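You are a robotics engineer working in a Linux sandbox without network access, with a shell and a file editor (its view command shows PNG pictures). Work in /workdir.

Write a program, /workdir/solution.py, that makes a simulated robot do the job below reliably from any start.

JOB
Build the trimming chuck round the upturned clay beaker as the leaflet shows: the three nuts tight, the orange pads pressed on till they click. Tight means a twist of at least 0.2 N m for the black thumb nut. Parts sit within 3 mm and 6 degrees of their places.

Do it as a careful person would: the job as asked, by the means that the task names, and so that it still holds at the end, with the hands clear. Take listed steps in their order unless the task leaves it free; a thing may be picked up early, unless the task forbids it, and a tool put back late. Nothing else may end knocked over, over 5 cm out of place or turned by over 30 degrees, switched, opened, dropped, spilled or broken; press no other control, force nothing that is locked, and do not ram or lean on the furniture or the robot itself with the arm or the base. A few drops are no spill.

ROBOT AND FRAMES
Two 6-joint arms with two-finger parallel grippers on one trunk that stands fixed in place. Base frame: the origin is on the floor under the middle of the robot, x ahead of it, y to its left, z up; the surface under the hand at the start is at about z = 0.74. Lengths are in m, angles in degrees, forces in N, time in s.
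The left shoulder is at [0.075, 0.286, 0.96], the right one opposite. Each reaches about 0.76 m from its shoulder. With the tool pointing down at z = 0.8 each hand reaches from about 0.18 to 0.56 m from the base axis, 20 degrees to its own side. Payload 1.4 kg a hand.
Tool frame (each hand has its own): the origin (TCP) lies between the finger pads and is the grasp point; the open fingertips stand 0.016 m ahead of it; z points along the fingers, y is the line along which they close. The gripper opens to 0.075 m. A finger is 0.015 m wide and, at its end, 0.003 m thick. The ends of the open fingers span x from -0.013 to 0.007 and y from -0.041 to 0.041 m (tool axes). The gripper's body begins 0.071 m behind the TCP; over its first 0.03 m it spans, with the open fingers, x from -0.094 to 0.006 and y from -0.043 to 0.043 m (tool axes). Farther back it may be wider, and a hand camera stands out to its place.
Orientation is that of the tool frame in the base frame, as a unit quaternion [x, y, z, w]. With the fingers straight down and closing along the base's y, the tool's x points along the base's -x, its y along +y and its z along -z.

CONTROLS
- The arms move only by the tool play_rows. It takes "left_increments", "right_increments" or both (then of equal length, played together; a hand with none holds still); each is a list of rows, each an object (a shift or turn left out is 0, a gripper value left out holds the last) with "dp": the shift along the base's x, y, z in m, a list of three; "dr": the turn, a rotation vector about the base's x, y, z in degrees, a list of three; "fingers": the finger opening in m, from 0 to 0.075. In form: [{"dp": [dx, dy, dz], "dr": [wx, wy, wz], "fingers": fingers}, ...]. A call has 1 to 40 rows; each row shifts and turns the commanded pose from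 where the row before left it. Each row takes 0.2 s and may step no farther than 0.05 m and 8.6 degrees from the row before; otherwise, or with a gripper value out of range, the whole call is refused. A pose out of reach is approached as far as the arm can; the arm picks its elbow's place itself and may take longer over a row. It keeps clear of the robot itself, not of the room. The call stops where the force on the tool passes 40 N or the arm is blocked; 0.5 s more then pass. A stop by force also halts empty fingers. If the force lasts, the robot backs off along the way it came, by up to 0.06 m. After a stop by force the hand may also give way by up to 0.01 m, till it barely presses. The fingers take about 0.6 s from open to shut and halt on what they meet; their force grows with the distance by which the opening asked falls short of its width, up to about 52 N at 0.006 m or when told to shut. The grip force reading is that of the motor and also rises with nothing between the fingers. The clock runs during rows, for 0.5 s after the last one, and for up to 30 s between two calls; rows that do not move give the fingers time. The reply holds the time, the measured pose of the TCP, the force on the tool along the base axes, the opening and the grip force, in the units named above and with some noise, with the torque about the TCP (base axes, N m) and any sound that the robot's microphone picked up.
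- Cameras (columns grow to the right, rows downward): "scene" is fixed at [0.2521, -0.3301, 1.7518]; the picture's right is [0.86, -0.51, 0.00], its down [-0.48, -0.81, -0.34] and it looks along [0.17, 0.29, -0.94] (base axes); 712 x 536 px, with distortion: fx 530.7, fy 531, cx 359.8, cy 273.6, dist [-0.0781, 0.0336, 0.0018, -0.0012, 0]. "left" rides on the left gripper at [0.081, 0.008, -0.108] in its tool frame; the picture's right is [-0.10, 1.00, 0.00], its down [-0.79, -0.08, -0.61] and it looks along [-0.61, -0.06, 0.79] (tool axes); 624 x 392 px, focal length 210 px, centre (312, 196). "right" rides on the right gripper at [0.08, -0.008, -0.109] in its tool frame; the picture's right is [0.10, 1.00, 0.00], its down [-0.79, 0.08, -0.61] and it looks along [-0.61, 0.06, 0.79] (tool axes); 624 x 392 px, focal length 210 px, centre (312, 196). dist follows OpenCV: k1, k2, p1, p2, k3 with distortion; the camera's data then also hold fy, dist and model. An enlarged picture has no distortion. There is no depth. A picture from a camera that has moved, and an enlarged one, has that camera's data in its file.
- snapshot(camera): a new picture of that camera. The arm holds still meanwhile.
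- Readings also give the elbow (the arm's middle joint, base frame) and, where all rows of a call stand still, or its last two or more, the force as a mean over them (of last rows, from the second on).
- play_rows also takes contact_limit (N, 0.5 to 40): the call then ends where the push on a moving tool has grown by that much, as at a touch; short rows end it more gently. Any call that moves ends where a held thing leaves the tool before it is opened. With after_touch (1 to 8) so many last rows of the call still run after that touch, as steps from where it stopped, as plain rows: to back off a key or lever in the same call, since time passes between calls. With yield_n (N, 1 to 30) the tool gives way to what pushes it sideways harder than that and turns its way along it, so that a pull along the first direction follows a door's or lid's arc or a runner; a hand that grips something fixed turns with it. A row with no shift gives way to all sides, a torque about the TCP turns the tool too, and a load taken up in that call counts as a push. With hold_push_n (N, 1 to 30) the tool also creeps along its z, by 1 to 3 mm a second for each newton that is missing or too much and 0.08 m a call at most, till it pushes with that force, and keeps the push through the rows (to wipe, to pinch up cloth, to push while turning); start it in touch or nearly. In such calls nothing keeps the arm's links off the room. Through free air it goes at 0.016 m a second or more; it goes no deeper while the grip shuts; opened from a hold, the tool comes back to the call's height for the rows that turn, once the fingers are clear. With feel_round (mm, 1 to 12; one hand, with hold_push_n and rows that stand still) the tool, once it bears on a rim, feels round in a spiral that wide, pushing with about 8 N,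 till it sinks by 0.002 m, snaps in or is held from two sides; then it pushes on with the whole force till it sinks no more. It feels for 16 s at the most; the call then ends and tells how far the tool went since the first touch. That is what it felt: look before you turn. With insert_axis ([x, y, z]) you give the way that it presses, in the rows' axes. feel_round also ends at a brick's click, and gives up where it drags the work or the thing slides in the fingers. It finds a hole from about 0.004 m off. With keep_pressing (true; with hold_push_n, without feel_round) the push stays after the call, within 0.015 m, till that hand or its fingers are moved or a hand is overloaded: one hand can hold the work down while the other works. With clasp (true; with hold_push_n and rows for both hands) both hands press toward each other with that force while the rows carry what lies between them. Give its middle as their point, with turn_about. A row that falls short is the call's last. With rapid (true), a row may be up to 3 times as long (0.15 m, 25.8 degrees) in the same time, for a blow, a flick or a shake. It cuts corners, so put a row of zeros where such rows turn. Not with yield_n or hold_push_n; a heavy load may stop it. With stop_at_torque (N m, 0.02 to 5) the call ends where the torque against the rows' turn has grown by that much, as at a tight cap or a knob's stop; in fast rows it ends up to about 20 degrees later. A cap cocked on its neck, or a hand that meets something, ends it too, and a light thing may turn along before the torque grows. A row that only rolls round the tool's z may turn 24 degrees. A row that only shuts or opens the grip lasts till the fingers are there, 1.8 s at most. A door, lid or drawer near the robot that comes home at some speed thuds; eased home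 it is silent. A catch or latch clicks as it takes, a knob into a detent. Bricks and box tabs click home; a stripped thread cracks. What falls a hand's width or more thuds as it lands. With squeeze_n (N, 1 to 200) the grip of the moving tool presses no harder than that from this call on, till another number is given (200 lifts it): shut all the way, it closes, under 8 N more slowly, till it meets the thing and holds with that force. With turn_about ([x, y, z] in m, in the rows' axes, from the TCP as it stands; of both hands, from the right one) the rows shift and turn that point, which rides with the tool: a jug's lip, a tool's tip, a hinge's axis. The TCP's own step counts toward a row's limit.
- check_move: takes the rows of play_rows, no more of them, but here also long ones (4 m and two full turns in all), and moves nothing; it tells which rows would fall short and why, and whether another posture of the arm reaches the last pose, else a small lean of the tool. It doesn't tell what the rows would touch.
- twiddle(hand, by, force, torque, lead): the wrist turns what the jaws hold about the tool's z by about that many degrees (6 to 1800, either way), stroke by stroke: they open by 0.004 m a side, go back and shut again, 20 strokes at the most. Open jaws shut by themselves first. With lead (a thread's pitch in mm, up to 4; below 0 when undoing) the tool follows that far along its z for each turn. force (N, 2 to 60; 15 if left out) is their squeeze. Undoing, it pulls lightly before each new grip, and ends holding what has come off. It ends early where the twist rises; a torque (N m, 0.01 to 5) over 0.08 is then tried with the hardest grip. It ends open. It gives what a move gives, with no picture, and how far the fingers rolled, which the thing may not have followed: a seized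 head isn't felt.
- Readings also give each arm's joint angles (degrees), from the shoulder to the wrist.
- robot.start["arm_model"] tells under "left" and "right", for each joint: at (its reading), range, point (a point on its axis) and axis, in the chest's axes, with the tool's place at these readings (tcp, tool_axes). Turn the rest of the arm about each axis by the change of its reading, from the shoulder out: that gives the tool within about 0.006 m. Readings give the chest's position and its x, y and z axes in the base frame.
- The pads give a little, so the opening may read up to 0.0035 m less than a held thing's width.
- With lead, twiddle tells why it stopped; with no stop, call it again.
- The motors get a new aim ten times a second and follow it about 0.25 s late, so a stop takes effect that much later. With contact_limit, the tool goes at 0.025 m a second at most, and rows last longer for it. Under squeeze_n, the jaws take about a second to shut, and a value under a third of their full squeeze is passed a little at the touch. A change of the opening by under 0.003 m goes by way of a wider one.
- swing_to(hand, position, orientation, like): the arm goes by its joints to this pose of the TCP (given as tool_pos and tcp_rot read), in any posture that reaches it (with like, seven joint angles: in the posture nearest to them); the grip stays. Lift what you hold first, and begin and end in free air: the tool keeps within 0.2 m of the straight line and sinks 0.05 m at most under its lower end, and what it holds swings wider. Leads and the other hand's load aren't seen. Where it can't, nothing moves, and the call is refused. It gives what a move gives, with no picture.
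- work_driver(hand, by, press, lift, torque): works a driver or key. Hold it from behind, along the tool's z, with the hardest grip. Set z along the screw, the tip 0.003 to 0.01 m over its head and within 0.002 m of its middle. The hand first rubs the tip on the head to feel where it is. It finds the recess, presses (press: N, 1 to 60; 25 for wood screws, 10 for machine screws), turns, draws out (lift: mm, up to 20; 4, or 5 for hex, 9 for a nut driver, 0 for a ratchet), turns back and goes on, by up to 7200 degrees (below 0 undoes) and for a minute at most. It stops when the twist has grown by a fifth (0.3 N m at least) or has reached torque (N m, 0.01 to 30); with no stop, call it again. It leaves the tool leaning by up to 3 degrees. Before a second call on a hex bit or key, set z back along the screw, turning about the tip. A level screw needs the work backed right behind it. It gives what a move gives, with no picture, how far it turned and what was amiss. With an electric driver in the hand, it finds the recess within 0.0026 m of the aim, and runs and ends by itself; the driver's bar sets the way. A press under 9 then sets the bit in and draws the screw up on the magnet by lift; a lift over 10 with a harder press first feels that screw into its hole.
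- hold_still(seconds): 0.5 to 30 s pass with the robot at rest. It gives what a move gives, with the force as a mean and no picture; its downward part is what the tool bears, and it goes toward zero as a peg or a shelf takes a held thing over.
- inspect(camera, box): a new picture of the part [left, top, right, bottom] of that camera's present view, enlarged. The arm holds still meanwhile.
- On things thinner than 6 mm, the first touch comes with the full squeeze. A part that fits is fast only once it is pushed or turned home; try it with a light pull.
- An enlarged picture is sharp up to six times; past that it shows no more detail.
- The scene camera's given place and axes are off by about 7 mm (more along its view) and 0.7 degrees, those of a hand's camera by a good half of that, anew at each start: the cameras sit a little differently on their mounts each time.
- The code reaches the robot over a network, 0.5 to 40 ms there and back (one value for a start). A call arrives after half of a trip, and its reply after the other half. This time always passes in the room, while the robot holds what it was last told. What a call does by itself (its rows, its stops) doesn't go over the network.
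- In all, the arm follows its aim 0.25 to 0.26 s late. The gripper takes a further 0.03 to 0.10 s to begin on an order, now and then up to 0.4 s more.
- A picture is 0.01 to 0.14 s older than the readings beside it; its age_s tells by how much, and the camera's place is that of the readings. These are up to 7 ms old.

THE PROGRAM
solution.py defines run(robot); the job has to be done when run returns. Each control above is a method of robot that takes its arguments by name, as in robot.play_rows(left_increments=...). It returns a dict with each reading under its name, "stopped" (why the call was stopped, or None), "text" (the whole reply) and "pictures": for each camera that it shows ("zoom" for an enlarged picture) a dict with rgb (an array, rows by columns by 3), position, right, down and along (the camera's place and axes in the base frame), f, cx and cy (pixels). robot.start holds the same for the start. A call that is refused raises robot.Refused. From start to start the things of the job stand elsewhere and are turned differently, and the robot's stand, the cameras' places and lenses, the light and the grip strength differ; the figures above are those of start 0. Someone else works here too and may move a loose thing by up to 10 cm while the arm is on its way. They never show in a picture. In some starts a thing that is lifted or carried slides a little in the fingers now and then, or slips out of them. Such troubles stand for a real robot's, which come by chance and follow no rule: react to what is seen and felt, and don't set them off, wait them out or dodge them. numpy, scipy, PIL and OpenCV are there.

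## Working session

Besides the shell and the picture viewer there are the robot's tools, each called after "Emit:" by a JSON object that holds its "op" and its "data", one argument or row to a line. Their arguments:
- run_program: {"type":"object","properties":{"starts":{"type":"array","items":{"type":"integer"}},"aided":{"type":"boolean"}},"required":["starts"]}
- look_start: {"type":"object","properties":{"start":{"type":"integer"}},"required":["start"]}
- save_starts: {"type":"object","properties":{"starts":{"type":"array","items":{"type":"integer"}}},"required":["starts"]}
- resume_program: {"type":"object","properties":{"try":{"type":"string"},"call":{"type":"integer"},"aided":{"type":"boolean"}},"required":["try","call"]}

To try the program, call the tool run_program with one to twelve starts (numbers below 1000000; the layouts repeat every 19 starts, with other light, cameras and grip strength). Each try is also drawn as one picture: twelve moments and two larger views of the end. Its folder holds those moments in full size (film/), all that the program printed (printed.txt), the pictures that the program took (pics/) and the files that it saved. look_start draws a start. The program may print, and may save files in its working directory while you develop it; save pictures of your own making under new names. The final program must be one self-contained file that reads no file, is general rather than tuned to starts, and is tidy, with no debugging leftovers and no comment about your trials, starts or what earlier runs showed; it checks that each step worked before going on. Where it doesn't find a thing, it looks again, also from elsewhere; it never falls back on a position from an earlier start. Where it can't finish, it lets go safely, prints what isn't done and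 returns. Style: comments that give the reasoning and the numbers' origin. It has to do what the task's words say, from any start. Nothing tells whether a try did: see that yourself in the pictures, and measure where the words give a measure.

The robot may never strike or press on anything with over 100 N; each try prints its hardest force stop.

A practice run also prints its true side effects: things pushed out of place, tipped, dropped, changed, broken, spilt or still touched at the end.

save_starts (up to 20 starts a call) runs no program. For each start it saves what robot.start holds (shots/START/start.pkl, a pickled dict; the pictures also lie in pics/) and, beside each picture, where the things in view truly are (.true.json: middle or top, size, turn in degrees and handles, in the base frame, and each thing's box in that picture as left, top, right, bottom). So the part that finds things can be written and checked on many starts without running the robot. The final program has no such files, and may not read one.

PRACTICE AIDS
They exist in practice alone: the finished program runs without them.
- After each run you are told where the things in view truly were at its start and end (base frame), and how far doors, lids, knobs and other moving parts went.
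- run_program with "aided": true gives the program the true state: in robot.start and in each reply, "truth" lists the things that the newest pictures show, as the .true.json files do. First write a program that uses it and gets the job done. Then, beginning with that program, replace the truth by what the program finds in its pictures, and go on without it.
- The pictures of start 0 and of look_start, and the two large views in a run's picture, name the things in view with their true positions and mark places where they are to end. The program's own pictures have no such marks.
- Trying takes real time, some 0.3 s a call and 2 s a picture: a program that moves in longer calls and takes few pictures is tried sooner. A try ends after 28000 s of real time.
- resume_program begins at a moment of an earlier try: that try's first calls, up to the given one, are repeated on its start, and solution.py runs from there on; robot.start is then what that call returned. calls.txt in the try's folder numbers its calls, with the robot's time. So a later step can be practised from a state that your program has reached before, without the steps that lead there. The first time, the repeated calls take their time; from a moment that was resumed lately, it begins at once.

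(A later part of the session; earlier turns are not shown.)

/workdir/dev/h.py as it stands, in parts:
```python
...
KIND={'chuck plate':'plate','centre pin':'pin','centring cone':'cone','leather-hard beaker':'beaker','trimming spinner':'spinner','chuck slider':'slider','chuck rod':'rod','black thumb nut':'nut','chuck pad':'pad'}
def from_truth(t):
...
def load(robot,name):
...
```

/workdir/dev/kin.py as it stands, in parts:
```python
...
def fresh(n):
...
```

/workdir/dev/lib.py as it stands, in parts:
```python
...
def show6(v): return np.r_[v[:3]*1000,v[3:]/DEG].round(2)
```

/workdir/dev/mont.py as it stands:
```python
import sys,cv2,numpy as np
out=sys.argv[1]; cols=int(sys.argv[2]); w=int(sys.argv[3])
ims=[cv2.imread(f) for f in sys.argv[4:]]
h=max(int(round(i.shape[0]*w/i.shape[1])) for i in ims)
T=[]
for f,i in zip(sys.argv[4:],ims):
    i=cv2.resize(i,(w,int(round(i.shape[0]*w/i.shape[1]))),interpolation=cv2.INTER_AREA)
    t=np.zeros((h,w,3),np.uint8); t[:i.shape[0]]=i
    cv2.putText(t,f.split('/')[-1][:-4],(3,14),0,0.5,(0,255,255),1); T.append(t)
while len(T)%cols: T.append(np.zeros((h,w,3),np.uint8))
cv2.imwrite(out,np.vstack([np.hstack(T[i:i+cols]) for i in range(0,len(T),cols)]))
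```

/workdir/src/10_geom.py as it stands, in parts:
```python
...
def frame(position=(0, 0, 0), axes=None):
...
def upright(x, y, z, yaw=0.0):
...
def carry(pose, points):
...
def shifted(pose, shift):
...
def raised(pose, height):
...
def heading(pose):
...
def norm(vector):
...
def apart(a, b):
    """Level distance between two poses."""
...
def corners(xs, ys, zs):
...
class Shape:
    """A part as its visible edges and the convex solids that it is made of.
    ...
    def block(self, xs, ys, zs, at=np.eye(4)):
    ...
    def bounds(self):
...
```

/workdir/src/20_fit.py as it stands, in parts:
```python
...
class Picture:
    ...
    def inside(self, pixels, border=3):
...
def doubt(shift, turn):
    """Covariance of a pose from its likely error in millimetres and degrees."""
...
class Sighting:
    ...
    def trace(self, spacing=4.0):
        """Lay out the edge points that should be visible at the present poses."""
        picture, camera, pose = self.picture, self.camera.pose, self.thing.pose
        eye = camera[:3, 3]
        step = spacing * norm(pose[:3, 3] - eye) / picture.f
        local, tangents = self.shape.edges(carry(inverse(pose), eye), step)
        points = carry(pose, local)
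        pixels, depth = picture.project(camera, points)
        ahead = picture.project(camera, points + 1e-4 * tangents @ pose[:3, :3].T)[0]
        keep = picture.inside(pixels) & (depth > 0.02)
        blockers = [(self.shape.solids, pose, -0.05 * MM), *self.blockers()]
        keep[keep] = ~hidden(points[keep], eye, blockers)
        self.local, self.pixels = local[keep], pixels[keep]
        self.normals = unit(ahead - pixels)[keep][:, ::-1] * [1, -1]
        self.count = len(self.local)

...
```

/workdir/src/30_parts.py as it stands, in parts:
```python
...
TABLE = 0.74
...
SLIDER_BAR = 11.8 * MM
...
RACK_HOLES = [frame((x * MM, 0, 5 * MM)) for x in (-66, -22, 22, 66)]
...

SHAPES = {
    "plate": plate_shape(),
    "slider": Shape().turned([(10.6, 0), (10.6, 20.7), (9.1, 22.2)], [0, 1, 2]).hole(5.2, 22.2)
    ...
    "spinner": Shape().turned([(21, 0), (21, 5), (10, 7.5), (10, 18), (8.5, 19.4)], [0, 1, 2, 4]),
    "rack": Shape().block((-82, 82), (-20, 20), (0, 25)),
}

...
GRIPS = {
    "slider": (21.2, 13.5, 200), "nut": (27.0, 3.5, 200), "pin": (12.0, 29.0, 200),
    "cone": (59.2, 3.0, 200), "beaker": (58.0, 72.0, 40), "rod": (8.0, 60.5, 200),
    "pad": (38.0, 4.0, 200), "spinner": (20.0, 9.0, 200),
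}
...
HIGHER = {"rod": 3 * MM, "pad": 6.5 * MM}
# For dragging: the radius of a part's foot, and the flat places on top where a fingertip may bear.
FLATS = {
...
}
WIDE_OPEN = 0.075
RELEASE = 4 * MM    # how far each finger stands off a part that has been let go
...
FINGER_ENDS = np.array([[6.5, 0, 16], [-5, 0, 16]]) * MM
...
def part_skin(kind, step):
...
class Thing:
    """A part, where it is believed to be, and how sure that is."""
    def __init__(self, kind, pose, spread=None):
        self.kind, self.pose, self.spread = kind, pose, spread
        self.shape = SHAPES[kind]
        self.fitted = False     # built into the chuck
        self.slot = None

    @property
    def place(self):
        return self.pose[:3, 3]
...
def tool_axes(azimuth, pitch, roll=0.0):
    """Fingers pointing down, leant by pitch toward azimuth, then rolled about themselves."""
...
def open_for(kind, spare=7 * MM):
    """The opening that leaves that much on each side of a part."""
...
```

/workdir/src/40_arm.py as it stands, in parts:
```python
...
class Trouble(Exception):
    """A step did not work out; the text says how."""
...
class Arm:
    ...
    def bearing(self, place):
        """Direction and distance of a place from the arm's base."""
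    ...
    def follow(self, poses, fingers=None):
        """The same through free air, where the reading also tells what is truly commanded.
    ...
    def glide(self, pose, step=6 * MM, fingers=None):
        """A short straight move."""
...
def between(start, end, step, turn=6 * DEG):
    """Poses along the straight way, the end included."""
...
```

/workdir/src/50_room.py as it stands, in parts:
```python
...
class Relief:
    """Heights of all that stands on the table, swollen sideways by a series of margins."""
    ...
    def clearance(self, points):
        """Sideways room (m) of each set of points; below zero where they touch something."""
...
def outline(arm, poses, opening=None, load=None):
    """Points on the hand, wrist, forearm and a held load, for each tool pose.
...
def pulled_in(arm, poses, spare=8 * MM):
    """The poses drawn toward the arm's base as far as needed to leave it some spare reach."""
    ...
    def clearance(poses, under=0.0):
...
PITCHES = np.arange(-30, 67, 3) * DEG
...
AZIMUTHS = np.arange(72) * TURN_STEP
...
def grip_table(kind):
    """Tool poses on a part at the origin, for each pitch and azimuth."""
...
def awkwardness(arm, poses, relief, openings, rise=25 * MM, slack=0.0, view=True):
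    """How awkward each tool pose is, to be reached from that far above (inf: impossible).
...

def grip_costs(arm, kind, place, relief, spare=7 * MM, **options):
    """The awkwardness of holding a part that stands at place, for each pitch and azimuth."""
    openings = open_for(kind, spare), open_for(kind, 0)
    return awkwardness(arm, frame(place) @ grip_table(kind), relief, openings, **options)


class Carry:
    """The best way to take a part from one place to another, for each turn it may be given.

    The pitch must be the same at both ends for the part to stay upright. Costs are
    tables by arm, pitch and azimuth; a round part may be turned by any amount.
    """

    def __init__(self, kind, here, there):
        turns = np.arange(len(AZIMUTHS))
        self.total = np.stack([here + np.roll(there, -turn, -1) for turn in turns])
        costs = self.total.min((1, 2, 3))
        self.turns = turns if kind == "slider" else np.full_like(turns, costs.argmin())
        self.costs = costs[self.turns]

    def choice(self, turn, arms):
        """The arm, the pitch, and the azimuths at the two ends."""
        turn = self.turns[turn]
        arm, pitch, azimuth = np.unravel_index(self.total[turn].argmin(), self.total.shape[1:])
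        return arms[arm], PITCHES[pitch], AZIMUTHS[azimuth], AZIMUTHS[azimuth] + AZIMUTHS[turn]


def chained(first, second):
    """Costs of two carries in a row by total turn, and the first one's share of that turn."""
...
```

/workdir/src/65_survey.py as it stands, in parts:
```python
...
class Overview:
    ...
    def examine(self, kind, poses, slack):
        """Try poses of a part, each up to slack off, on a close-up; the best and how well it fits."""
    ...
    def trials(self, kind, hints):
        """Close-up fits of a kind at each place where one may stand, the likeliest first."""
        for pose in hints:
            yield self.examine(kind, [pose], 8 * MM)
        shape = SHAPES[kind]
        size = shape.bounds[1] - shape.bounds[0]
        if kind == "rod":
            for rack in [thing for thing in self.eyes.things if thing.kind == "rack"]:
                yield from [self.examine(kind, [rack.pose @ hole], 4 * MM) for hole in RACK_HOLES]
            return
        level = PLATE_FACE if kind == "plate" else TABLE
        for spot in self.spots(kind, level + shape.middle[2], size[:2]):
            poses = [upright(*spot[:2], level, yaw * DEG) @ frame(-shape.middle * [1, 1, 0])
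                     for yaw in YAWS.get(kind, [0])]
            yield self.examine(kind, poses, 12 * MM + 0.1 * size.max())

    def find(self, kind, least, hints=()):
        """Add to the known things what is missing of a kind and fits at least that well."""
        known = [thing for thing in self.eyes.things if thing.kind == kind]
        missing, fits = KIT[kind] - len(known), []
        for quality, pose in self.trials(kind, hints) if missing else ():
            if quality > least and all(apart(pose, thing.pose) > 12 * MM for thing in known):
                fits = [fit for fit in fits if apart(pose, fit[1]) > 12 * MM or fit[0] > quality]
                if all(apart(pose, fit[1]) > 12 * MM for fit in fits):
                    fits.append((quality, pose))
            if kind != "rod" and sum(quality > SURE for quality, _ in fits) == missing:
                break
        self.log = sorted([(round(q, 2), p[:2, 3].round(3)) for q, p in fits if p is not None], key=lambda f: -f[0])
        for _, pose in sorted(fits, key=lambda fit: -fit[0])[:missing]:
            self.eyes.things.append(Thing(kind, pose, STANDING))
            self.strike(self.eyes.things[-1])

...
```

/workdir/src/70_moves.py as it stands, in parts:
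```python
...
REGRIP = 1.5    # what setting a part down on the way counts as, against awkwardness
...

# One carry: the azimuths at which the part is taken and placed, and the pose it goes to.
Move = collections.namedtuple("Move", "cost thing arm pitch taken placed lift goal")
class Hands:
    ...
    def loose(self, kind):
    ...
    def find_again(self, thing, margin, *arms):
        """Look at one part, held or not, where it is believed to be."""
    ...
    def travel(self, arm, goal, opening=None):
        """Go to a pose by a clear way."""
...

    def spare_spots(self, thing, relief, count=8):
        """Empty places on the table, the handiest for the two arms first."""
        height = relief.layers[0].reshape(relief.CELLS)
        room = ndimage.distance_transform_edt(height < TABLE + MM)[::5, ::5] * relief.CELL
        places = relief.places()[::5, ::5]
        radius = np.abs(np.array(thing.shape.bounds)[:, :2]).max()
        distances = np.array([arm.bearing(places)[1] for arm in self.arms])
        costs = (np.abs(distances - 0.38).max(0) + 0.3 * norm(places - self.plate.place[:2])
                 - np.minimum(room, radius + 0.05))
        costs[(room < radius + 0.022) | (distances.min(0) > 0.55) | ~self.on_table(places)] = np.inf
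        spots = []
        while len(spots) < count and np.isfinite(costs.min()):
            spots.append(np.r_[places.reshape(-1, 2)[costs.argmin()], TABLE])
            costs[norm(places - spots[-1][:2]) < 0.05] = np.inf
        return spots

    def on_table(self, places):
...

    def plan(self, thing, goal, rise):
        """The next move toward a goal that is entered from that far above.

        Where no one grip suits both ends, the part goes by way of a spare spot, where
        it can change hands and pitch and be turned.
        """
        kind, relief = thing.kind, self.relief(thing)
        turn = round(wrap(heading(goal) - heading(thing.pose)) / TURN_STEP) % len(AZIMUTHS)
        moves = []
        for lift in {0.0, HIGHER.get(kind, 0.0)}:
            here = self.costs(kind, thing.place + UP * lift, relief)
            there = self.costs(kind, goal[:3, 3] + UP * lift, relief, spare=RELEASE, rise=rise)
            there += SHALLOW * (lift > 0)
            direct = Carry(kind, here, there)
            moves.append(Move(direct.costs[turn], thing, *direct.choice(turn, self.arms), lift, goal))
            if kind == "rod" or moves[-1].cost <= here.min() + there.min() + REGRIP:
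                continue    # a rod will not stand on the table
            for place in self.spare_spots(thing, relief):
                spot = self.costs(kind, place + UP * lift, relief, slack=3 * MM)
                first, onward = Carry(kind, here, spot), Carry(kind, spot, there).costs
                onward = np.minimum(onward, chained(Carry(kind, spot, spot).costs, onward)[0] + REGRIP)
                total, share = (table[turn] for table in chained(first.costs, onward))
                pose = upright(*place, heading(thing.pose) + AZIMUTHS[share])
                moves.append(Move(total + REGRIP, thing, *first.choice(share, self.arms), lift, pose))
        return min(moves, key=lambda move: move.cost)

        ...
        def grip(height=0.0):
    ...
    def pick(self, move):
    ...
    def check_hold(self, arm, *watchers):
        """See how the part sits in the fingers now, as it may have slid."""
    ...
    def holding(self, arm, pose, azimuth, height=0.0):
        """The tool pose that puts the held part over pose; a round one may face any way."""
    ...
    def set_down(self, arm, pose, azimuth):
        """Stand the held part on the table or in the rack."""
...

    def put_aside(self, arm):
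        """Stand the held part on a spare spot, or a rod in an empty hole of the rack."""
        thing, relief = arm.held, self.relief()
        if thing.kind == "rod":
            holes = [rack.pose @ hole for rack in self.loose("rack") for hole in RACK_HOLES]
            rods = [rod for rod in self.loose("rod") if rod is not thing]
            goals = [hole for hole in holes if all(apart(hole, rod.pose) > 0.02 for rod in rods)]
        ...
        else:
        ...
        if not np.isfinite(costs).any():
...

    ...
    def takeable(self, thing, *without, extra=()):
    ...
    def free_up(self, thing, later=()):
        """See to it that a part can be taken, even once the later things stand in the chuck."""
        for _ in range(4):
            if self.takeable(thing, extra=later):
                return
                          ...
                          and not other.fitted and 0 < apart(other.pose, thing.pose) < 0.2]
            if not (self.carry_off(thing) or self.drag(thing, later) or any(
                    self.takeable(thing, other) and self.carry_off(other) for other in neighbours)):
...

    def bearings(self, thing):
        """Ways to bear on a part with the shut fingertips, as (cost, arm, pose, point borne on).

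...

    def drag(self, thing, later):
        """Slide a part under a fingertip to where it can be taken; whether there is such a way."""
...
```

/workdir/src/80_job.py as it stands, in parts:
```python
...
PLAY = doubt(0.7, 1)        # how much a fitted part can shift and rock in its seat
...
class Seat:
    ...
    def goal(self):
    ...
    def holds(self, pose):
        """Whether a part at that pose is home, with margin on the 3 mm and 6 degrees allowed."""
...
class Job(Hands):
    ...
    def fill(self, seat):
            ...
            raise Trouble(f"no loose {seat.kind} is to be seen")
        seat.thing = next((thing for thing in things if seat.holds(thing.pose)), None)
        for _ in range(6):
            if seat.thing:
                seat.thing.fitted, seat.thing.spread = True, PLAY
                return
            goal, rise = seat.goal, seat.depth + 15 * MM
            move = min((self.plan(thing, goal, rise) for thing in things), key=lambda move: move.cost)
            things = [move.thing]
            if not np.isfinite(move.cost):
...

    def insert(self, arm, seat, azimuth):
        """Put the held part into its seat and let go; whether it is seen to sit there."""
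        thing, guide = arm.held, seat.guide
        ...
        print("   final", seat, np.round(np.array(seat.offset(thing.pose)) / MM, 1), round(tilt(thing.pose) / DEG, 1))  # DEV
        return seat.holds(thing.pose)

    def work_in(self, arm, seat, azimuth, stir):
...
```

View /workdir/tmp/m.jpg

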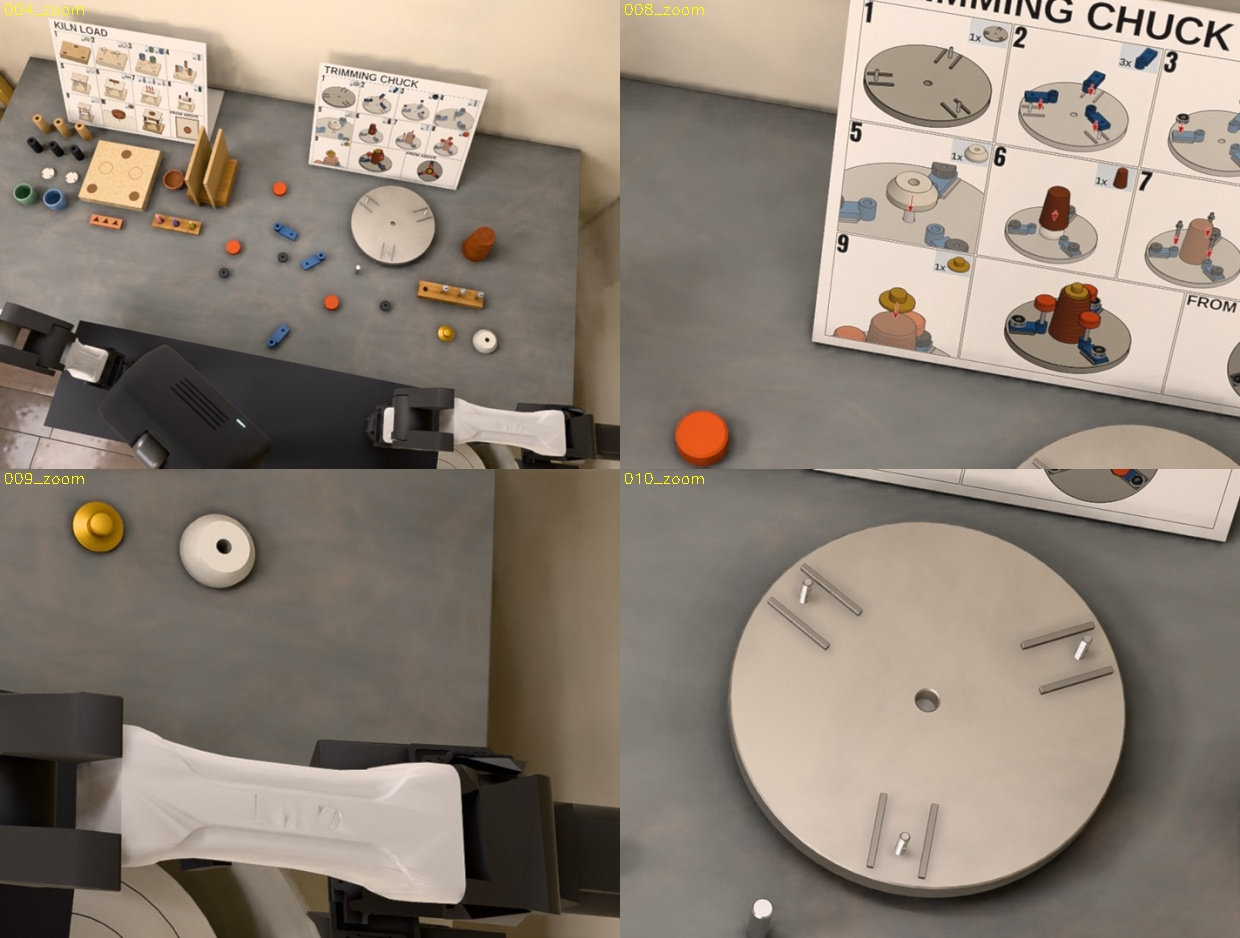

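```bash
cd /workdir; python - <<'EOF'
def sub(p,a,b,n=1):
    s=open(p).read(); assert s.count(a)>=1,(p,a); open(p,'w').write(s.replace(a,b) if n==0 else s.replace(a,b,n))
def cut(p,a,b,new):
    s=open(p).read(); i=s.index(a); j=s.index(b,i) if b else len(s); open(p,'w').write(s[:i]+new+s[j:])
sub('src/20_fit.py',"keep = picture.inside(pixels) & (depth > 0.02)","keep = picture.inside(pixels) & (depth > 0.075)    # any nearer, small flaws of a shape loom large")
sub('src/30_parts.py','''SHAPES = {
''','''def rack_shape():
    shape = Shape().block((-82, 82), (-20, 20), (0, 25))
    for hole in RACK_HOLES:
        shape.hole(4.4, 20, hole)
    return shape


SHAPES = {
''')
sub('src/30_parts.py','''Shape().block((-82, 82), (-20, 20), (0, 25)),
}''','''rack_shape(),
}''')
cut('src/30_parts.py',"# For dragging:","WIDE_OPEN =","")
open('src/30_parts.py','a').write('''

def push_pose(kind, place, angle, lean):
    """The tool pose whose shut fingers lay their straight side on a part, to push it toward angle.

    The hand leans to the side, so that its camera does not bar it as it does in a grip.
    """
    width, tips, _ = GRIPS[kind]
    way = rot(UP * angle)[:, 0]
    axes = rot(way * lean) @ tool_axes(angle + np.pi, 0)
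    tip = axes[:, 2] * [6, 6, 0] - way * width / 2 + UP * (tips + 1.5 + 2.6 * abs(np.sin(lean)))
    return frame(place + tip * MM - axes @ FINGER_ENDS[0], axes)
''')
cut('src/65_survey.py',"        for pose in hints:","        if kind == \"rod\":",'''        shape = SHAPES[kind]
        size = shape.bounds[1] - shape.bounds[0]
        slack = 12 * MM + 0.1 * size[:2].max()
        for pose in hints:
            yield self.examine(kind, [pose], slack)
''')
cut('src/65_survey.py',"            yield self.examine(kind, poses, 12 * MM","    def find(",'''            quality, pose = self.examine(kind, poses, slack)
            if quality > FOUND and norm(carry(pose, shape.middle) - spot) > slack / 2:
                quality, pose = self.examine(kind, [pose], slack)   # it may lie farther off still
            yield quality, pose

''')
cut('src/70_moves.py',"    def bearings(self, thing):",None,'''    def nudge(self, thing, later):
        """Push a low part toward where it can be taken; whether there is a way to."""
        if GRIPS[thing.kind][1] > 15:   # a tall one would tip over
            return False
        relief, ahead = self.relief(thing), self.relief(thing, extra=later)
        body = carry(thing.pose, part_skin(thing.kind, 5 * MM)) + MM * UP
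        leans, options = np.arange(-66, 67, 3) * DEG, []
        for angle, length in itertools.product(AZIMUTHS, (0.025, 0.05, 0.08)):
            shifts = np.outer(np.linspace(-6 * MM, length, 6), rot(UP * angle)[:, 0])
            end = thing.place + shifts[-1]
            if not self.on_table(end) or relief.clearance(body + shifts[1:, None]).min() < 8 * MM:
                continue
            touches = np.array([push_pose(thing.kind, thing.place, angle, lean) for lean in leans])
            poses = np.array([frame(shift) @ touches for shift in shifts])
            costs = np.array([awkwardness(arm, poses, relief, [0.0], 8 * MM, view=False).max(0)
                              for arm in self.arms])
            costs += np.abs(np.abs(leans) - 45 * DEG)   # a slanting finger gives a wider bearing
            if np.isfinite(costs.min()):
                arm, lean = np.unravel_index(costs.argmin(), costs.shape)
                # Where one push is not enough, it should at least bring the part nearer.
                then = min(self.costs(thing.kind, end, ahead, slack=4 * MM).min(),
                           100 * self.arms[arm].bearing(end)[1])
                options.append((costs.min() + then + 40 * length, self.arms[arm], angle, leans[lean], shifts))
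        if options:
            print("push", thing.kind, thing.place, [np.round(o, 2) for o in min(options, key=lambda option: option[0])[::2]][:2], min(options, key=lambda option: option[0])[3] / DEG, min(options, key=lambda option: option[0])[4][-1] / MM)  # DEV
            self.push(thing, *min(options, key=lambda option: option[0])[1:])
        return bool(options)

    def push(self, thing, arm, angle, lean, shifts):
        """Come down beside a part with the fingers shut, and take it along the shifts."""
        def beside(shift, height=0.0):
            pose = push_pose(thing.kind, thing.place + shift + UP * height, angle, lean)
            return pulled_in(arm, [pose], 2 * MM)[0]

        self.travel(arm, beside(shifts[0], 40 * MM), 0.0)
        for height in (15 * MM, 0.0):
            self.find_again(thing, 15 * MM, arm)
            arm.glide(beside(shifts[0], height))
        self.find_again(thing, 10 * MM, arm)
        arm.follow(between(arm.pose, beside(shifts[-1]), 4 * MM))
        print("   pushed", np.round(arm.lag[:3] / MM, 1), arm.force)  # DEV
        arm.glide(beside(shifts[-1] + shifts[0]))
        arm.glide(beside(shifts[-1] + shifts[0], 40 * MM))
        thing.pose, thing.spread = shifted(thing.pose, shifts[-1]), doubt((8, 8, 0.2), (0.1, 0.1, 10))
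        self.find_again(thing, 35 * MM, arm)
''')
sub('src/70_moves.py',"self.drag(thing, later)","self.nudge(thing, later)")
sub('src/70_moves.py',"for _ in range(4):\n            if self.takeable","for _ in range(6):\n            if self.takeable")
sub('dev/kin.py',"'drag'","'push'")
EOF
(python dev/kin.py 18 7 > tmp/k1.txt 2>&1 & python dev/kin.py 15 10 > tmp/k2.txt 2>&1; wait); cat tmp/k1.txt tmp/k2.txt | cut -c1-600
cat > dev/t9.py <<'EOF'
from kin import *
H=fresh(10)
T=[from_truth(t) for t in json.load(open('/workdir/shots/10/pics/000_scene.true.json'))['things'] if t['name'] in KIND]
for t in T:
    u=min((u for u in H.things if u.kind==t.kind),key=lambda u:apart(u.pose,t.pose))
    print(t.kind,t.place[:2],(u.place-t.place)[:2]/MM,[round(a.bearing(t.place)[1],3) for a in H.arms])
for a in H.arms: print(a.side,a.error[:6],show6(gap(a.pose,a.reading)),a.reading[:3,3])
EOF
cd dev; python t9.py
```

```text
18 done 0 carries 0 rows None nopost 0 strokes [] 4s ['!! slider 1: no hand can take the spinner']
7 done 16 carries 18 rows 1875 nopost 0 strokes [135, 170, 170] 47s ['push pad [ 0.68 -0.04  0.74] [np.float64(6.26), np.float64(2.01)] -42.0 [-10.57  22.66   0.  ]']
15 done 0 carries 0 rows 459 nopost 0 strokes [] 8s ['push nut [0.75 0.17 0.74] [np.float64(73.64), np.float64(1.48)] -57.0 [ 2.18 24.9   0.  ]', 'push nut [0.75 0.2  0.74] [np.float64(77.44), np.float64(5.15)] 57.0 [ 10.57 -22.66   0.  ]', 'push nut [0.76 0.17 0.74] [np.float64(75.56), np.float64(1.48)] -59.99999999999999 [ 2.18 24.9   0.  ]', 'push nut [0.77 0.2  0.74] [np.float64(78.37), np.float64(5.15)] 63.0 [ 10.57 -22.66   0.  ]', 'push nut [0.78 0.18 0.74] [np.float64(77.61), np.float64(1.4)] -63.0 [ 4.34 24.62  0.  ]', 'push nut [0.78 0.2  0.74] [np.float64(80.5), np.float64(5.15)] 63
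10 done 0 carries 0 rows None nopost 0 strokes [] 5s ['push slider [0.12 0.47 0.74] [np.float64(8.31), np.float64(0.0)] -27.0 [50.  0.  0.]', '!! slider 1: the left arm finds no clear way']
plate [0.49 0.35] [20.8  -5.87] [np.float64(0.436), np.float64(0.783)]
pin [0.62 0.05] [19.58 -9.25] [np.float64(0.616), np.float64(0.664)]
cone [0.79 0.24] [23.3  -8.68] [np.float64(0.728), np.float64(0.903)]
beaker [0.68 0.14] [21.65 -8.62] [np.float64(0.645), np.float64(0.761)]
spinner [0.68 0.41] [23.17 -6.67] [np.float64(0.625), np.float64(0.939)]
slider [0.11 0.48] [18.65 -3.19] [np.float64(0.184), np.float64(0.779)]
rod [0.45 0.12] [19.35 -8.06] [np.float64(0.433), np.float64(0.574)]
slider [0.36 0.58] [20.74 -3.68] [np.float64(0.416), np.float64(0.935)]
rod [0.49 0.1 ] [18.99 -8.14] [np.float64(0.477), np.float64(0.587)]
slider [0.42 0.49] [21.27 -4.07] [np.float64(0.412), np.float64(0.873)]
rod [0.53 0.07] [19.55 -8.08] [np.float64(0.521), np.float64(0.601)]
nut [0.62 0.24] [21.31 -7.72] [np.float64(0.559), np.float64(0.776)]
pad [0.29 0.32] [19.2  -4.76] [np.float64(0.227), np.float64(0.658)]
nut [0.17 0.55] [19.46 -3.28] [np.float64(0.271), np.float64(0.855)]
pad [0.33 0.46] [20.28 -4.27] [np.float64(0.316), np.float64(0.808)]
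nut [0.55 0.57] [23.35 -4.8 ] [np.float64(0.558), np.float64(1.0)]
left [-0. -0. -0. -0.  0.  0.] [-0.66  2.91 -7.13  0.32 -0.85  0.83] [0.24 0.48 1.01]
right [ 0.02 -0.    0.   -0.    0.   -0.  ] [13.11 -8.11 -1.11 -0.42  1.82 -1.19] [ 0.3  -0.22  1.  ]
```

```bash
cd /workdir/dev; cat > t9.py <<'EOF'
from kin import *
def dbg(n,kind,near):
    H=fresh(n); thing=min(H.loose(kind),key=lambda t:norm(t.place[:2]-near)); relief=H.relief(thing)
    print(n,kind,thing.place,[np.round(a.bearing(thing.place),3) for a in H.arms])
    arm=min(H.arms,key=lambda a:a.bearing(thing.place)[1]); b=arm.bearing(thing.place)[0]
    print('  pose-reading',show6(gap(arm.pose,arm.reading)))
    body = carry(thing.pose, part_skin(thing.kind, 5 * MM)) + MM * UP
    leans=np.arange(-75,76,3)*DEG
    for s in(-1,1):
      for t in (0,10,20,30,40):
        angle=b+s*(90+t)*DEG
        P=np.array([push_pose(kind,thing.place,angle,l) for l in leans])
        room=arm.room(P); cl=relief.clearance(outline(arm,P,0.0)); ok=cl>=MM
        i=np.where(ok,room,-9).argmax()
        shifts = np.outer(np.linspace(-6 * MM, .025, 6), rot(UP * angle)[:, 0])
        print('  ',s,t,'lean',round(leans[i]/DEG),'room',round(room[i]/MM),'cl',cl[i],'body',relief.clearance(body + shifts[1:, None]).min(),H.on_table(thing.place+shifts[-1]))
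    return H
dbg(18,'spinner',(0,0)); H=dbg(15,'nut',(.75,.17)); dbg(10,'cone',(0,0))
rel=H.relief().layers[0].reshape(Relief.CELLS)
cv2.imwrite('../tmp/m.png',cv2.applyColorMap(((rel-TABLE)/0.2*255).clip(0,255).astype(np.uint8),cv2.COLORMAP_JET)[130:620,130:830][::-1,::-1])
EOF
python t9.py; cd ..; python dev/mont.py tmp/m.jpg 2 700 tmp/m.png shots/15/pics/000_scene.png
```

```text
18 spinner [ 0.75 -0.06  0.74] [array([-0.48,  0.78]), array([0.34, 0.73])]
  pose-reading [ 1.86 -2.61 -5.24  0.98  2.05 -2.05]
   -1 0 lean 45 room -14 cl 0.022 body 0.026000000000000002 True
   -1 10 lean 45 room -30 cl 0.026000000000000002 body 0.026000000000000002 True
   -1 20 lean 45 room -51 cl 0.026000000000000002 body 0.026000000000000002 True
   -1 30 lean 66 room -38 cl 0.002 body 0.026000000000000002 True
   -1 40 lean 66 room -68 cl 0.02 body 0.026000000000000002 True
   1 0 lean -36 room -42 cl 0.002 body 0.026000000000000002 True
   1 10 lean -42 room -37 cl 0.002 body 0.026000000000000002 True
   1 20 lean -75 room -5 cl -0.002 body 0.026000000000000002 True
   1 30 lean -75 room -31 cl -0.002 body 0.026000000000000002 True
   1 40 lean -75 room -60 cl -0.002 body 0.026000000000000002 True
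15 nut [0.75 0.17 0.74] [array([-0.18,  0.7 ]), array([0.6 , 0.84])]
  pose-reading [-8.51  2.95  1.82 -0.95  0.68  1.04]
   -1 0 lean 39 room -18 cl 0.006 body 0.026000000000000002 True
   -1 10 lean 36 room -44 cl 0.002 body 0.026000000000000002 True
   -1 20 lean 24 room -105 cl 0.004 body 0.026000000000000002 True
   -1 30 lean 24 room -124 cl 0.002 body 0.026000000000000002 True
   -1 40 lean 21 room -152 cl 0.004 body 0.026000000000000002 True
   1 0 lean -63 room 36 cl 0.014 body 0.026000000000000002 True
   1 10 lean -63 room 18 cl 0.026000000000000002 body 0.026000000000000002 True
   1 20 lean -63 room -4 cl 0.026000000000000002 body 0.026000000000000002 True
   1 30 lean -63 room -31 cl 0.018000000000000002 body 0.026000000000000002 True
   1 40 lean -63 room -63 cl 0.014 body 0.026000000000000002 True
10 cone [0.81 0.23 0.74] [array([-0.09,  0.75]), array([0.62, 0.92])]
  pose-reading [-0.66  2.91 -7.13  0.32 -0.85  0.83]
   -1 0 lean 63 room -10 cl 0.014 body 0.026000000000000002 True
   -1 10 lean 63 room -30 cl 0.02 body 0.026000000000000002 True
   -1 20 lean 63 room -55 cl 0.024 body 0.026000000000000002 True
   -1 30 lean 63 room -84 cl 0.008 body 0.026000000000000002 True
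   -1 40 lean 12 room -237 cl 0.002 body 0.026000000000000002 True
   1 0 lean -9 room -185 cl 0.002 body 0.026000000000000002 True
   1 10 lean -21 room -151 cl 0.002 body 0.026000000000000002 True
   1 20 lean -30 room -138 cl 0.004 body 0.026000000000000002 True
   1 30 lean -36 room -143 cl 0.004 body 0.026000000000000002 True
   1 40 lean -45 room -150 cl 0.002 body 0.026000000000000002 True
```

View /workdir/tmp/m.jpg

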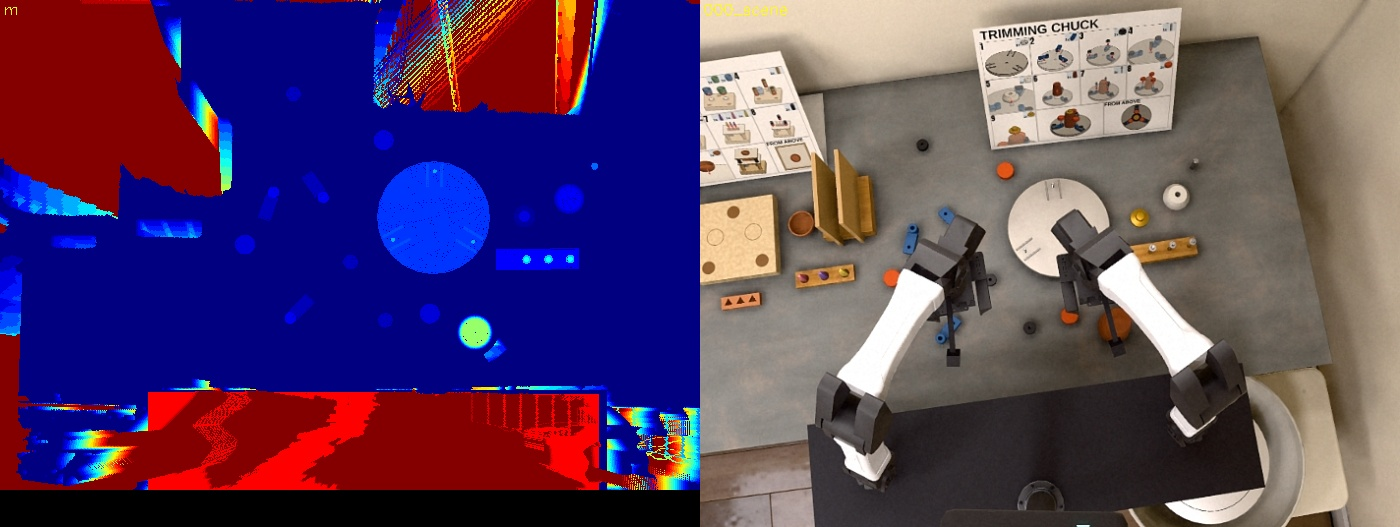

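```bash
cd /workdir; cat > dev/ed.py <<'EOF'
def sub(p,a,b,n=1):
    p='/workdir/'+p; s=open(p).read(); assert s.count(a)>=1,(p,a); open(p,'w').write(s.replace(a,b) if n==0 else s.replace(a,b,n))
def cut(p,a,b,new):
    p='/workdir/'+p; s=open(p).read(); i=s.index(a); j=s.index(b,i) if b else len(s); open(p,'w').write(s[:i]+new+s[j:])
EOF
cd dev; python - <<'EOF'
from ed import *
cut('src/30_parts.py','\n\ndef push_pose',None,'')
sub('src/70_moves.py','''    def plan(self, thing, goal, rise):
        """The next move toward a goal that is entered from that far above.
''','''    def plan(self, thing, goal, rise, onward=()):
        """The next move toward a goal that is entered from that far above (and left by shifts onward).
''')
sub('src/70_moves.py','''            there = self.costs(kind, goal[:3, 3] + UP * lift, relief, spare=RELEASE, rise=rise)
''','''            there = np.max([self.costs(kind, goal[:3, 3] + shift + UP * lift, relief, spare=RELEASE, rise=rise)
                            for shift in (0, *onward)], 0)
''')
sub('src/70_moves.py',"first, onward = Carry(kind, here, spot), Carry(kind, spot, there).costs","first, rest = Carry(kind, here, spot), Carry(kind, spot, there).costs")
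sub('src/70_moves.py',"onward = np.minimum(onward, chained(Carry(kind, spot, spot).costs, onward)[0] + REGRIP)","rest = np.minimum(rest, chained(Carry(kind, spot, spot).costs, rest)[0] + REGRIP)")
sub('src/70_moves.py',"chained(first.costs, onward)","chained(first.costs, rest)")
sub('src/70_moves.py','''    def put_aside(self, arm):''','''    def fetch(self, things, goal, rise, onward=()):
        """Get one of the parts in hand, held so that it can go to the goal; the last move."""
        for _ in range(5):
            move = min((self.plan(thing, goal, rise, onward) for thing in things), key=lambda move: move.cost)
            things = [move.thing]
            if np.isfinite(move.cost):
                self.pick(move)
                if move.goal is goal:
                    return move
                self.set_down(move.arm, move.goal, move.placed)
            elif self.takeable(move.thing):
                break
            else:
                self.free_up(move.thing)
        raise Trouble(f"no hand can bring the {things[0].kind} to its place")

    def put_aside(self, arm):''')
sub('src/70_moves.py',"self.nudge(thing, later)","self.rake(thing, later)")
sub('src/70_moves.py',"for _ in range(6):\n            if self.takeable","for _ in range(4):\n            if self.takeable")
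cut('src/70_moves.py',"    def nudge(self, thing, later):",None,'''    def rake(self, thing, later):
        """Push a part toward where it can be taken; whether there is a way to.

        A held slider's bar reaches 5 cm beyond the fingers, and its flat side pushes straight.
        """
        rakes = [other for other in self.loose("slider") if other is not thing and self.takeable(other)]
        relief, ahead = self.relief(thing), self.relief(thing, extra=later)
        body, options = carry(thing.pose, part_skin(thing.kind, 5 * MM)) + MM * UP, []
        for angle, length in itertools.product(AZIMUTHS[::2], (0.03, 0.055, 0.08)) if rakes else ():
            shifts = np.outer(np.linspace(-RAKE_GAP, length, 8), rot(UP * angle)[:, 0])
            end = thing.place + shifts[-1]
            if not self.on_table(end) or relief.clearance(body + shifts[1:, None]).min() < 8 * MM:
                continue
            # Where one push is not enough, it should at least bring the part nearer.
            then = min(self.costs(thing.kind, end, ahead, slack=4 * MM).min(),
                       100 * min(arm.bearing(end)[1] for arm in self.arms))
            for side in (-1, 1):
                pose = rake_pose(thing, angle, side)
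                if relief.clearance(carry(pose, part_skin("slider", 5 * MM)) + shifts[:, None]).min() > 5 * MM:
                    hold = np.max([self.costs("slider", pose[:3, 3] + shift, relief, spare=RELEASE, slack=MM)
                                   for shift in shifts[[0, -1]]], 0).min()
                    options.append((then + hold + 40 * length, angle, side, shifts))
        cost, angle, side, shifts = min(options, key=lambda option: option[0], default=[np.inf] * 4)
        if cost == np.inf:
            return False
        print("push", thing.kind, thing.place, round(cost, 1), round(angle / DEG), side, shifts[-1] / MM)  # DEV
        start = shifted(rake_pose(thing, angle, side), shifts[0])
        arm = self.fetch(rakes, start, 40 * MM, [shifts[-1] - shifts[0]]).arm

        def beside(shift, height=0.0):
            pose = self.holding(arm, shifted(rake_pose(thing, angle, side), shift), None, height)
            return pulled_in(arm, [pose], 2 * MM)[0]

        self.travel(arm, beside(shifts[0], 40 * MM))
        self.check_hold(arm)
        for height in (15 * MM, 0.0):
            self.find_again(thing, 40 * MM, arm)
            arm.glide(beside(shifts[0], height))
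        self.find_again(thing, 40 * MM, arm)
        arm.glide(beside(shifts[-1]), 4 * MM)
        print("   pushed", np.round(arm.lag[:3] / MM, 1), arm.force)  # DEV
        for height in (0.0, 40 * MM):
            arm.glide(beside(shifts[-1] + shifts[0], height))
        thing.pose, thing.spread = shifted(thing.pose, shifts[-1]), doubt((8, 8, 0.2), (0.1, 0.1, 15))
        self.find_again(thing, 35 * MM, arm)
        self.put_aside(arm)
        return True
''')
sub('src/70_moves.py','''# One carry:''','''RAKE_GAP = 6 * MM   # room between a rake and the part as it comes down

# One carry:''')
open('/workdir/src/30_parts.py','a').write('''

def rake_pose(thing, angle, side):
    """Where a slider, just off the table, lays its bar's left or right side on a part to push it."""
    way = rot(UP * angle)[:, 0]
    behind = ((carry(thing.pose, part_skin(thing.kind, 5 * MM)) - thing.middle) @ way).min()
    x, y, _ = thing.middle + way * behind
    return upright(x, y, TABLE + 2 * MM, angle + side * 90 * DEG) @ frame((-46 * MM, side * 12 * MM, 0))
''')
cut('src/80_job.py',"        seat.thing = next((thing for thing in things if seat.holds","    def insert(",'''        seat.thing = next((thing for thing in things if seat.holds(thing.pose)), None)
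        if seat.thing is None:
            move = self.fetch(things, seat.goal, seat.depth + 15 * MM)
            self.insert(move.arm, seat, move.placed)
            seat.thing = move.thing
        seat.thing.fitted, seat.thing.spread = True, PLAY

''')
sub('src/80_job.py','''"""Put the held part into its seat and let go; whether it is seen to sit there."""''','''"""Put the held part into its seat, let go, and see that it sits there."""''')
sub('src/80_job.py',"        return seat.holds(thing.pose)\n",'''        if not seat.holds(thing.pose):
            raise Trouble(f"the {seat} does not sit right")
''')
EOF
cd ..; (python dev/kin.py 18 7 > tmp/k1.txt 2>&1 & python dev/kin.py 15 10 > tmp/k2.txt 2>&1; wait); cat tmp/k1.txt tmp/k2.txt | cut -c1-500; grep -h -A4 ^push tmp/kin_{18,7,15,10}.txt
```

```text
18 done 0 carries 0 rows None nopost 0 strokes [] 6s ['!! slider 1: no hand can take the spinner']
7 done 16 carries 19 rows 1900 nopost 0 strokes [135, 170, 170] 55s ['push pad [ 0.68 -0.04  0.74] 4.3 120 -1 [-15.    25.98   0.  ]']
15 done 16 carries 18 rows 1962 nopost 0 strokes [125, 170, 170] 54s ['push nut [0.75 0.17 0.74] 6.3 120 -1 [-15.    25.98   0.  ]']
10 done 0 carries 1 rows 158 nopost 0 strokes [] 13s ['push slider [0.12 0.47 0.74] 5.3 10 -1 [54.16  9.55  0.  ]', 'push cone [0.81 0.23 0.74] 83.2 60 -1 [15.   25.98  0.  ]', '!! slider 1: no hand can bring the slider to its place']
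push pad [ 0.68 -0.04  0.74] 4.3 120 -1 [-15.    25.98   0.  ]
plan slider 3.13 right 42 90 30 0.0 [0.49 0.09 0.74] [ 0.66 -0.1   0.74]
   pushed [0. 0. 0.] [-0.2  0.5  0.4]
plan slider 1.68 right 33 45 0 0.0 [0.5  0.1  0.74] [ 0.56 -0.17  0.78]
plan slider 0.59 right 15 40 20 0.0 [0.47 0.01 0.74] [ 0.49 -0.13  0.78]
--
push nut [0.75 0.17 0.74] 6.3 120 -1 [-15.    25.98   0.  ]
plan slider 4.08 left 54 0 -5 0.0 [0.54 0.11 0.74] [0.73 0.12 0.74]
   pushed [0. 0. 0.] [ 1.2 -1.2  0. ]
plan slider 2.18 right 39 30 15 0.0 [0.56 0.09 0.74] [ 0.55 -0.11  0.78]
plan slider 1.2 left 27 -5 -45 0.0 [0.55 0.21 0.74] [ 0.48 -0.06  0.78]
--
push slider [0.12 0.47 0.74] 5.3 10 -1 [54.16  9.55  0.  ]
plan slider 2.01 left 12 10 170 0.0 [0.39 0.58 0.74] [0.04 0.52 0.74]
   pushed [0. 0. 0.] [-1. -1. -1.]
push cone [0.81 0.23 0.74] 83.2 60 -1 [15.   25.98  0.  ]
!! slider 1: no hand can bring the slider to its place
```

```bash
cd /workdir/dev; python - <<'EOF'
from ed import *
cut('src/30_parts.py','\n\ndef rake_pose',None,'''

def rake_pose(thing, angle, slope):
    """Where a slider lies on its side to draw a part toward angle with the top face of its bar.

    The bar slopes down to just over the table, or over the part's flange.
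    """
    width, tips, _ = GRIPS[thing.kind]
    way = rot(UP * angle)[:, 0]
    along = rot(way * slope) @ np.cross(way, UP)
    axes = np.c_[along, np.cross(way, along), way]
    low = tips if tips < 15 else 3      # a tall part is pushed at its foot
    height = low + 12 * abs(np.cos(slope)) + 2 * np.sin(slope)
    end = UP * height - way * width / 2 + along * [1, 1, 0] * 14 * abs(np.cos(slope)) ** 0.5
    return frame(thing.place + end * MM - axes @ [54 * MM, 0, SLIDER_BAR], axes)
''')
cut('src/50_room.py','def grip_costs(','class Carry','''def grip_costs(arm, kind, place, relief, spare=7 * MM, lean=None, **options):
    """The awkwardness of holding a part that stands (or leans) at place, for each pitch and azimuth."""
    openings = open_for(kind, spare), open_for(kind, 0)
    return awkwardness(arm, frame(place, lean) @ grip_table(kind), relief, openings, **options)


''')
sub('src/70_moves.py','''            there = np.max([self.costs(kind, goal[:3, 3] + shift + UP * lift, relief, spare=RELEASE, rise=rise)
                            for shift in (0, *onward)], 0)
''','''            there = self.costs_at(kind, raised(goal, lift), relief, rise, onward)
''')
sub('src/70_moves.py','''    def spare_spots(''','''    def costs_at(self, kind, goal, relief, rise, onward=(), slack=0.0):
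        """The same for a goal that is entered from that far above and left by the shifts onward."""
        lean = goal[:3, :3] @ rot(-UP * heading(goal))
        return np.max([self.costs(kind, goal[:3, 3] + shift, relief, spare=RELEASE, lean=lean, rise=rise,
                                  slack=slack) for shift in (0, *onward)], 0)

    def spare_spots(''')
sub('src/70_moves.py','"""The next move toward a goal that is entered from that far above (and left by shifts onward).','"""The next move toward a goal.')
cut('src/70_moves.py',"    def rake(self, thing, later):","        self.travel(arm, beside(shifts[0], 40",'''    def rake_ways(self, thing, later):
        """Clear ways to push a part, as (awkwardness of taking it afterwards, angle, shifts)."""
        relief, ahead = self.relief(thing), self.relief(thing, extra=later)
        body = carry(thing.pose, part_skin(thing.kind, 5 * MM)) + MM * UP
        for angle, length in itertools.product(AZIMUTHS[::2], (0.03, 0.055, 0.08)):
            shifts = np.outer(np.linspace(-RAKE_GAP, length, 8), rot(UP * angle)[:, 0])
            end = thing.place + shifts[-1]
            if self.on_table(end) and relief.clearance(body + shifts[1:, None]).min() > 7 * MM:
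                # Where one push is not enough, it should at least bring the part nearer.
                then = min(self.costs(thing.kind, end, ahead, slack=4 * MM).min(),
                           100 * min(arm.bearing(end)[1] for arm in self.arms))
                yield then + 40 * length, angle, shifts

    def rake(self, thing, later):
        """Draw a part toward where it can be taken; whether there is a way to.

        A slider held on its side is a hook that reaches 5 cm beyond the fingers, and the hand
        is then rolled so that its camera no longer keeps it from leaning.
        """
        rakes = [other for other in self.loose("slider") if other is not thing and self.takeable(other)]
        relief, best = self.relief(thing), (np.inf,)
        for then, angle, shifts in sorted(self.rake_ways(thing, later), key=lambda way: way[0]) if rakes else ():
            for slope in np.arange(15, 166, 15) * DEG if then + 6 < best[0] else ():
                pose = rake_pose(thing, angle, slope)
                if relief.clearance(carry(pose, part_skin("slider", 5 * MM)) + shifts[:, None]).min() > 5 * MM:
                    hold = self.costs_at("slider", shifted(pose, shifts[0]), relief, 40 * MM,
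                                         [shifts[-1] - shifts[0]], slack=4 * MM)
                    cost = then + hold[:, PITCHES < 46 * DEG].min()     # as it can be taken off the table
                    if cost < best[0]:
                        best = cost, angle, slope, shifts
        if best[0] == np.inf:
            return False
        cost, angle, slope, shifts = best
        print("push", thing.kind, thing.place, round(cost, 1), round(angle / DEG), round(slope / DEG), shifts[-1] / MM)  # DEV
        start = shifted(rake_pose(thing, angle, slope), shifts[0])
        arm = self.fetch(rakes, start, 40 * MM, [shifts[-1] - shifts[0]]).arm

        def beside(shift, height=0.0):
            pose = self.holding(arm, shifted(rake_pose(thing, angle, slope), shift), None, height)
            return pulled_in(arm, [pose], 2 * MM)[0]

''')
EOF
cat > t9.py <<'EOF'
from lib import *
t=Thing('spinner',upright(0,0,TABLE))
for s in(15,30,60,90,150):
    P=rake_pose(t,0,s*DEG); c=carry(P,corners((9.2,56.2),(-12,12),(11.6,))*MM)-t.place
    print(s,(c/MM).round(1).tolist())
EOF
python t9.py; cd ..; (python dev/kin.py 18 7 > tmp/k1.txt 2>&1 & python dev/kin.py 15 10 > tmp/k2.txt 2>&1; wait); cat tmp/k1.txt tmp/k2.txt | cut -c1-500; grep -h -A3 ^push tmp/kin_{18,7,15,10}.txt
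```

```text
15 [[-10.2, 26.9, 44.3], [-10.2, 33.1, 21.1], [-10.2, -18.5, 32.1], [-10.2, -12.3, 8.9]]
30 [[-10.2, 21.5, 53.2], [-10.2, 33.5, 32.4], [-10.2, -19.2, 29.7], [-10.2, -7.2, 8.9]]
60 [[-10.2, 7.1, 61.5], [-10.2, 27.8, 49.5], [-10.2, -16.4, 20.8], [-10.2, 4.3, 8.8]]
90 [[-10.2, -12.0, 55.8], [-10.2, 12.0, 55.8], [-10.2, -12.0, 8.8], [-10.2, 12.0, 8.8]]
150 [[-10.2, -33.5, 32.4], [-10.2, -21.5, 53.2], [-10.2, 7.2, 8.9], [-10.2, 19.2, 29.7]]
18 done 16 carries 19 rows 1954 nopost 0 strokes [85, 155, 170] 53s ['push spinner [ 0.75 -0.06  0.74] 7.8 140 60 [-61.28  51.42   0.  ]']
7 done 16 carries 19 rows 1986 nopost 0 strokes [135, 170, 170] 44s ['push pad [ 0.68 -0.04  0.74] 4.9 160 120 [-28.19  10.26   0.  ]']
15 done 16 carries 18 rows 1975 nopost 0 strokes [125, 170, 170] 47s ['push nut [0.75 0.17 0.74] 5.2 170 120 [-29.54   5.21   0.  ]']
10 done 0 carries 0 rows None nopost 0 strokes [] 6s ['!! slider 1: no hand can take the slider']
push spinner [ 0.75 -0.06  0.74] 7.8 140 60 [-61.28  51.42   0.  ]
plan slider 5.65 right 12 15 45 0.0 [ 0.43 -0.18  0.74] [ 0.3  -0.15  0.74]
plan slider 4.03 right -30 25 -145 0.0 [ 0.3  -0.15  0.74] [ 0.76 -0.09  0.8 ]
   pushed [0. 0. 0.] [-1.7 -0.8 -0.8]
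--
push pad [ 0.68 -0.04  0.74] 4.9 160 120 [-28.19  10.26   0.  ]
plan slider 4.89 left -24 -110 50 0.0 [0.49 0.09 0.74] [ 0.73 -0.03  0.8 ]
   pushed [0. 0. 0.] [ 0.1 -1.4 -1.9]
plan slider 2.23 right 36 65 -25 0.0 [0.5  0.1  0.74] [ 0.56 -0.17  0.78]
--
push nut [0.75 0.17 0.74] 5.2 170 120 [-29.54   5.21   0.  ]
plan slider 4.65 left -24 40 -15 0.0 [0.3  0.18 0.74] [0.79 0.19 0.8 ]
   pushed [0. 0. 0.] [ 1.2 -1.2  0. ]
plan slider 2.2 right 39 40 5 0.0 [0.54 0.11 0.74] [ 0.55 -0.11  0.78]
```

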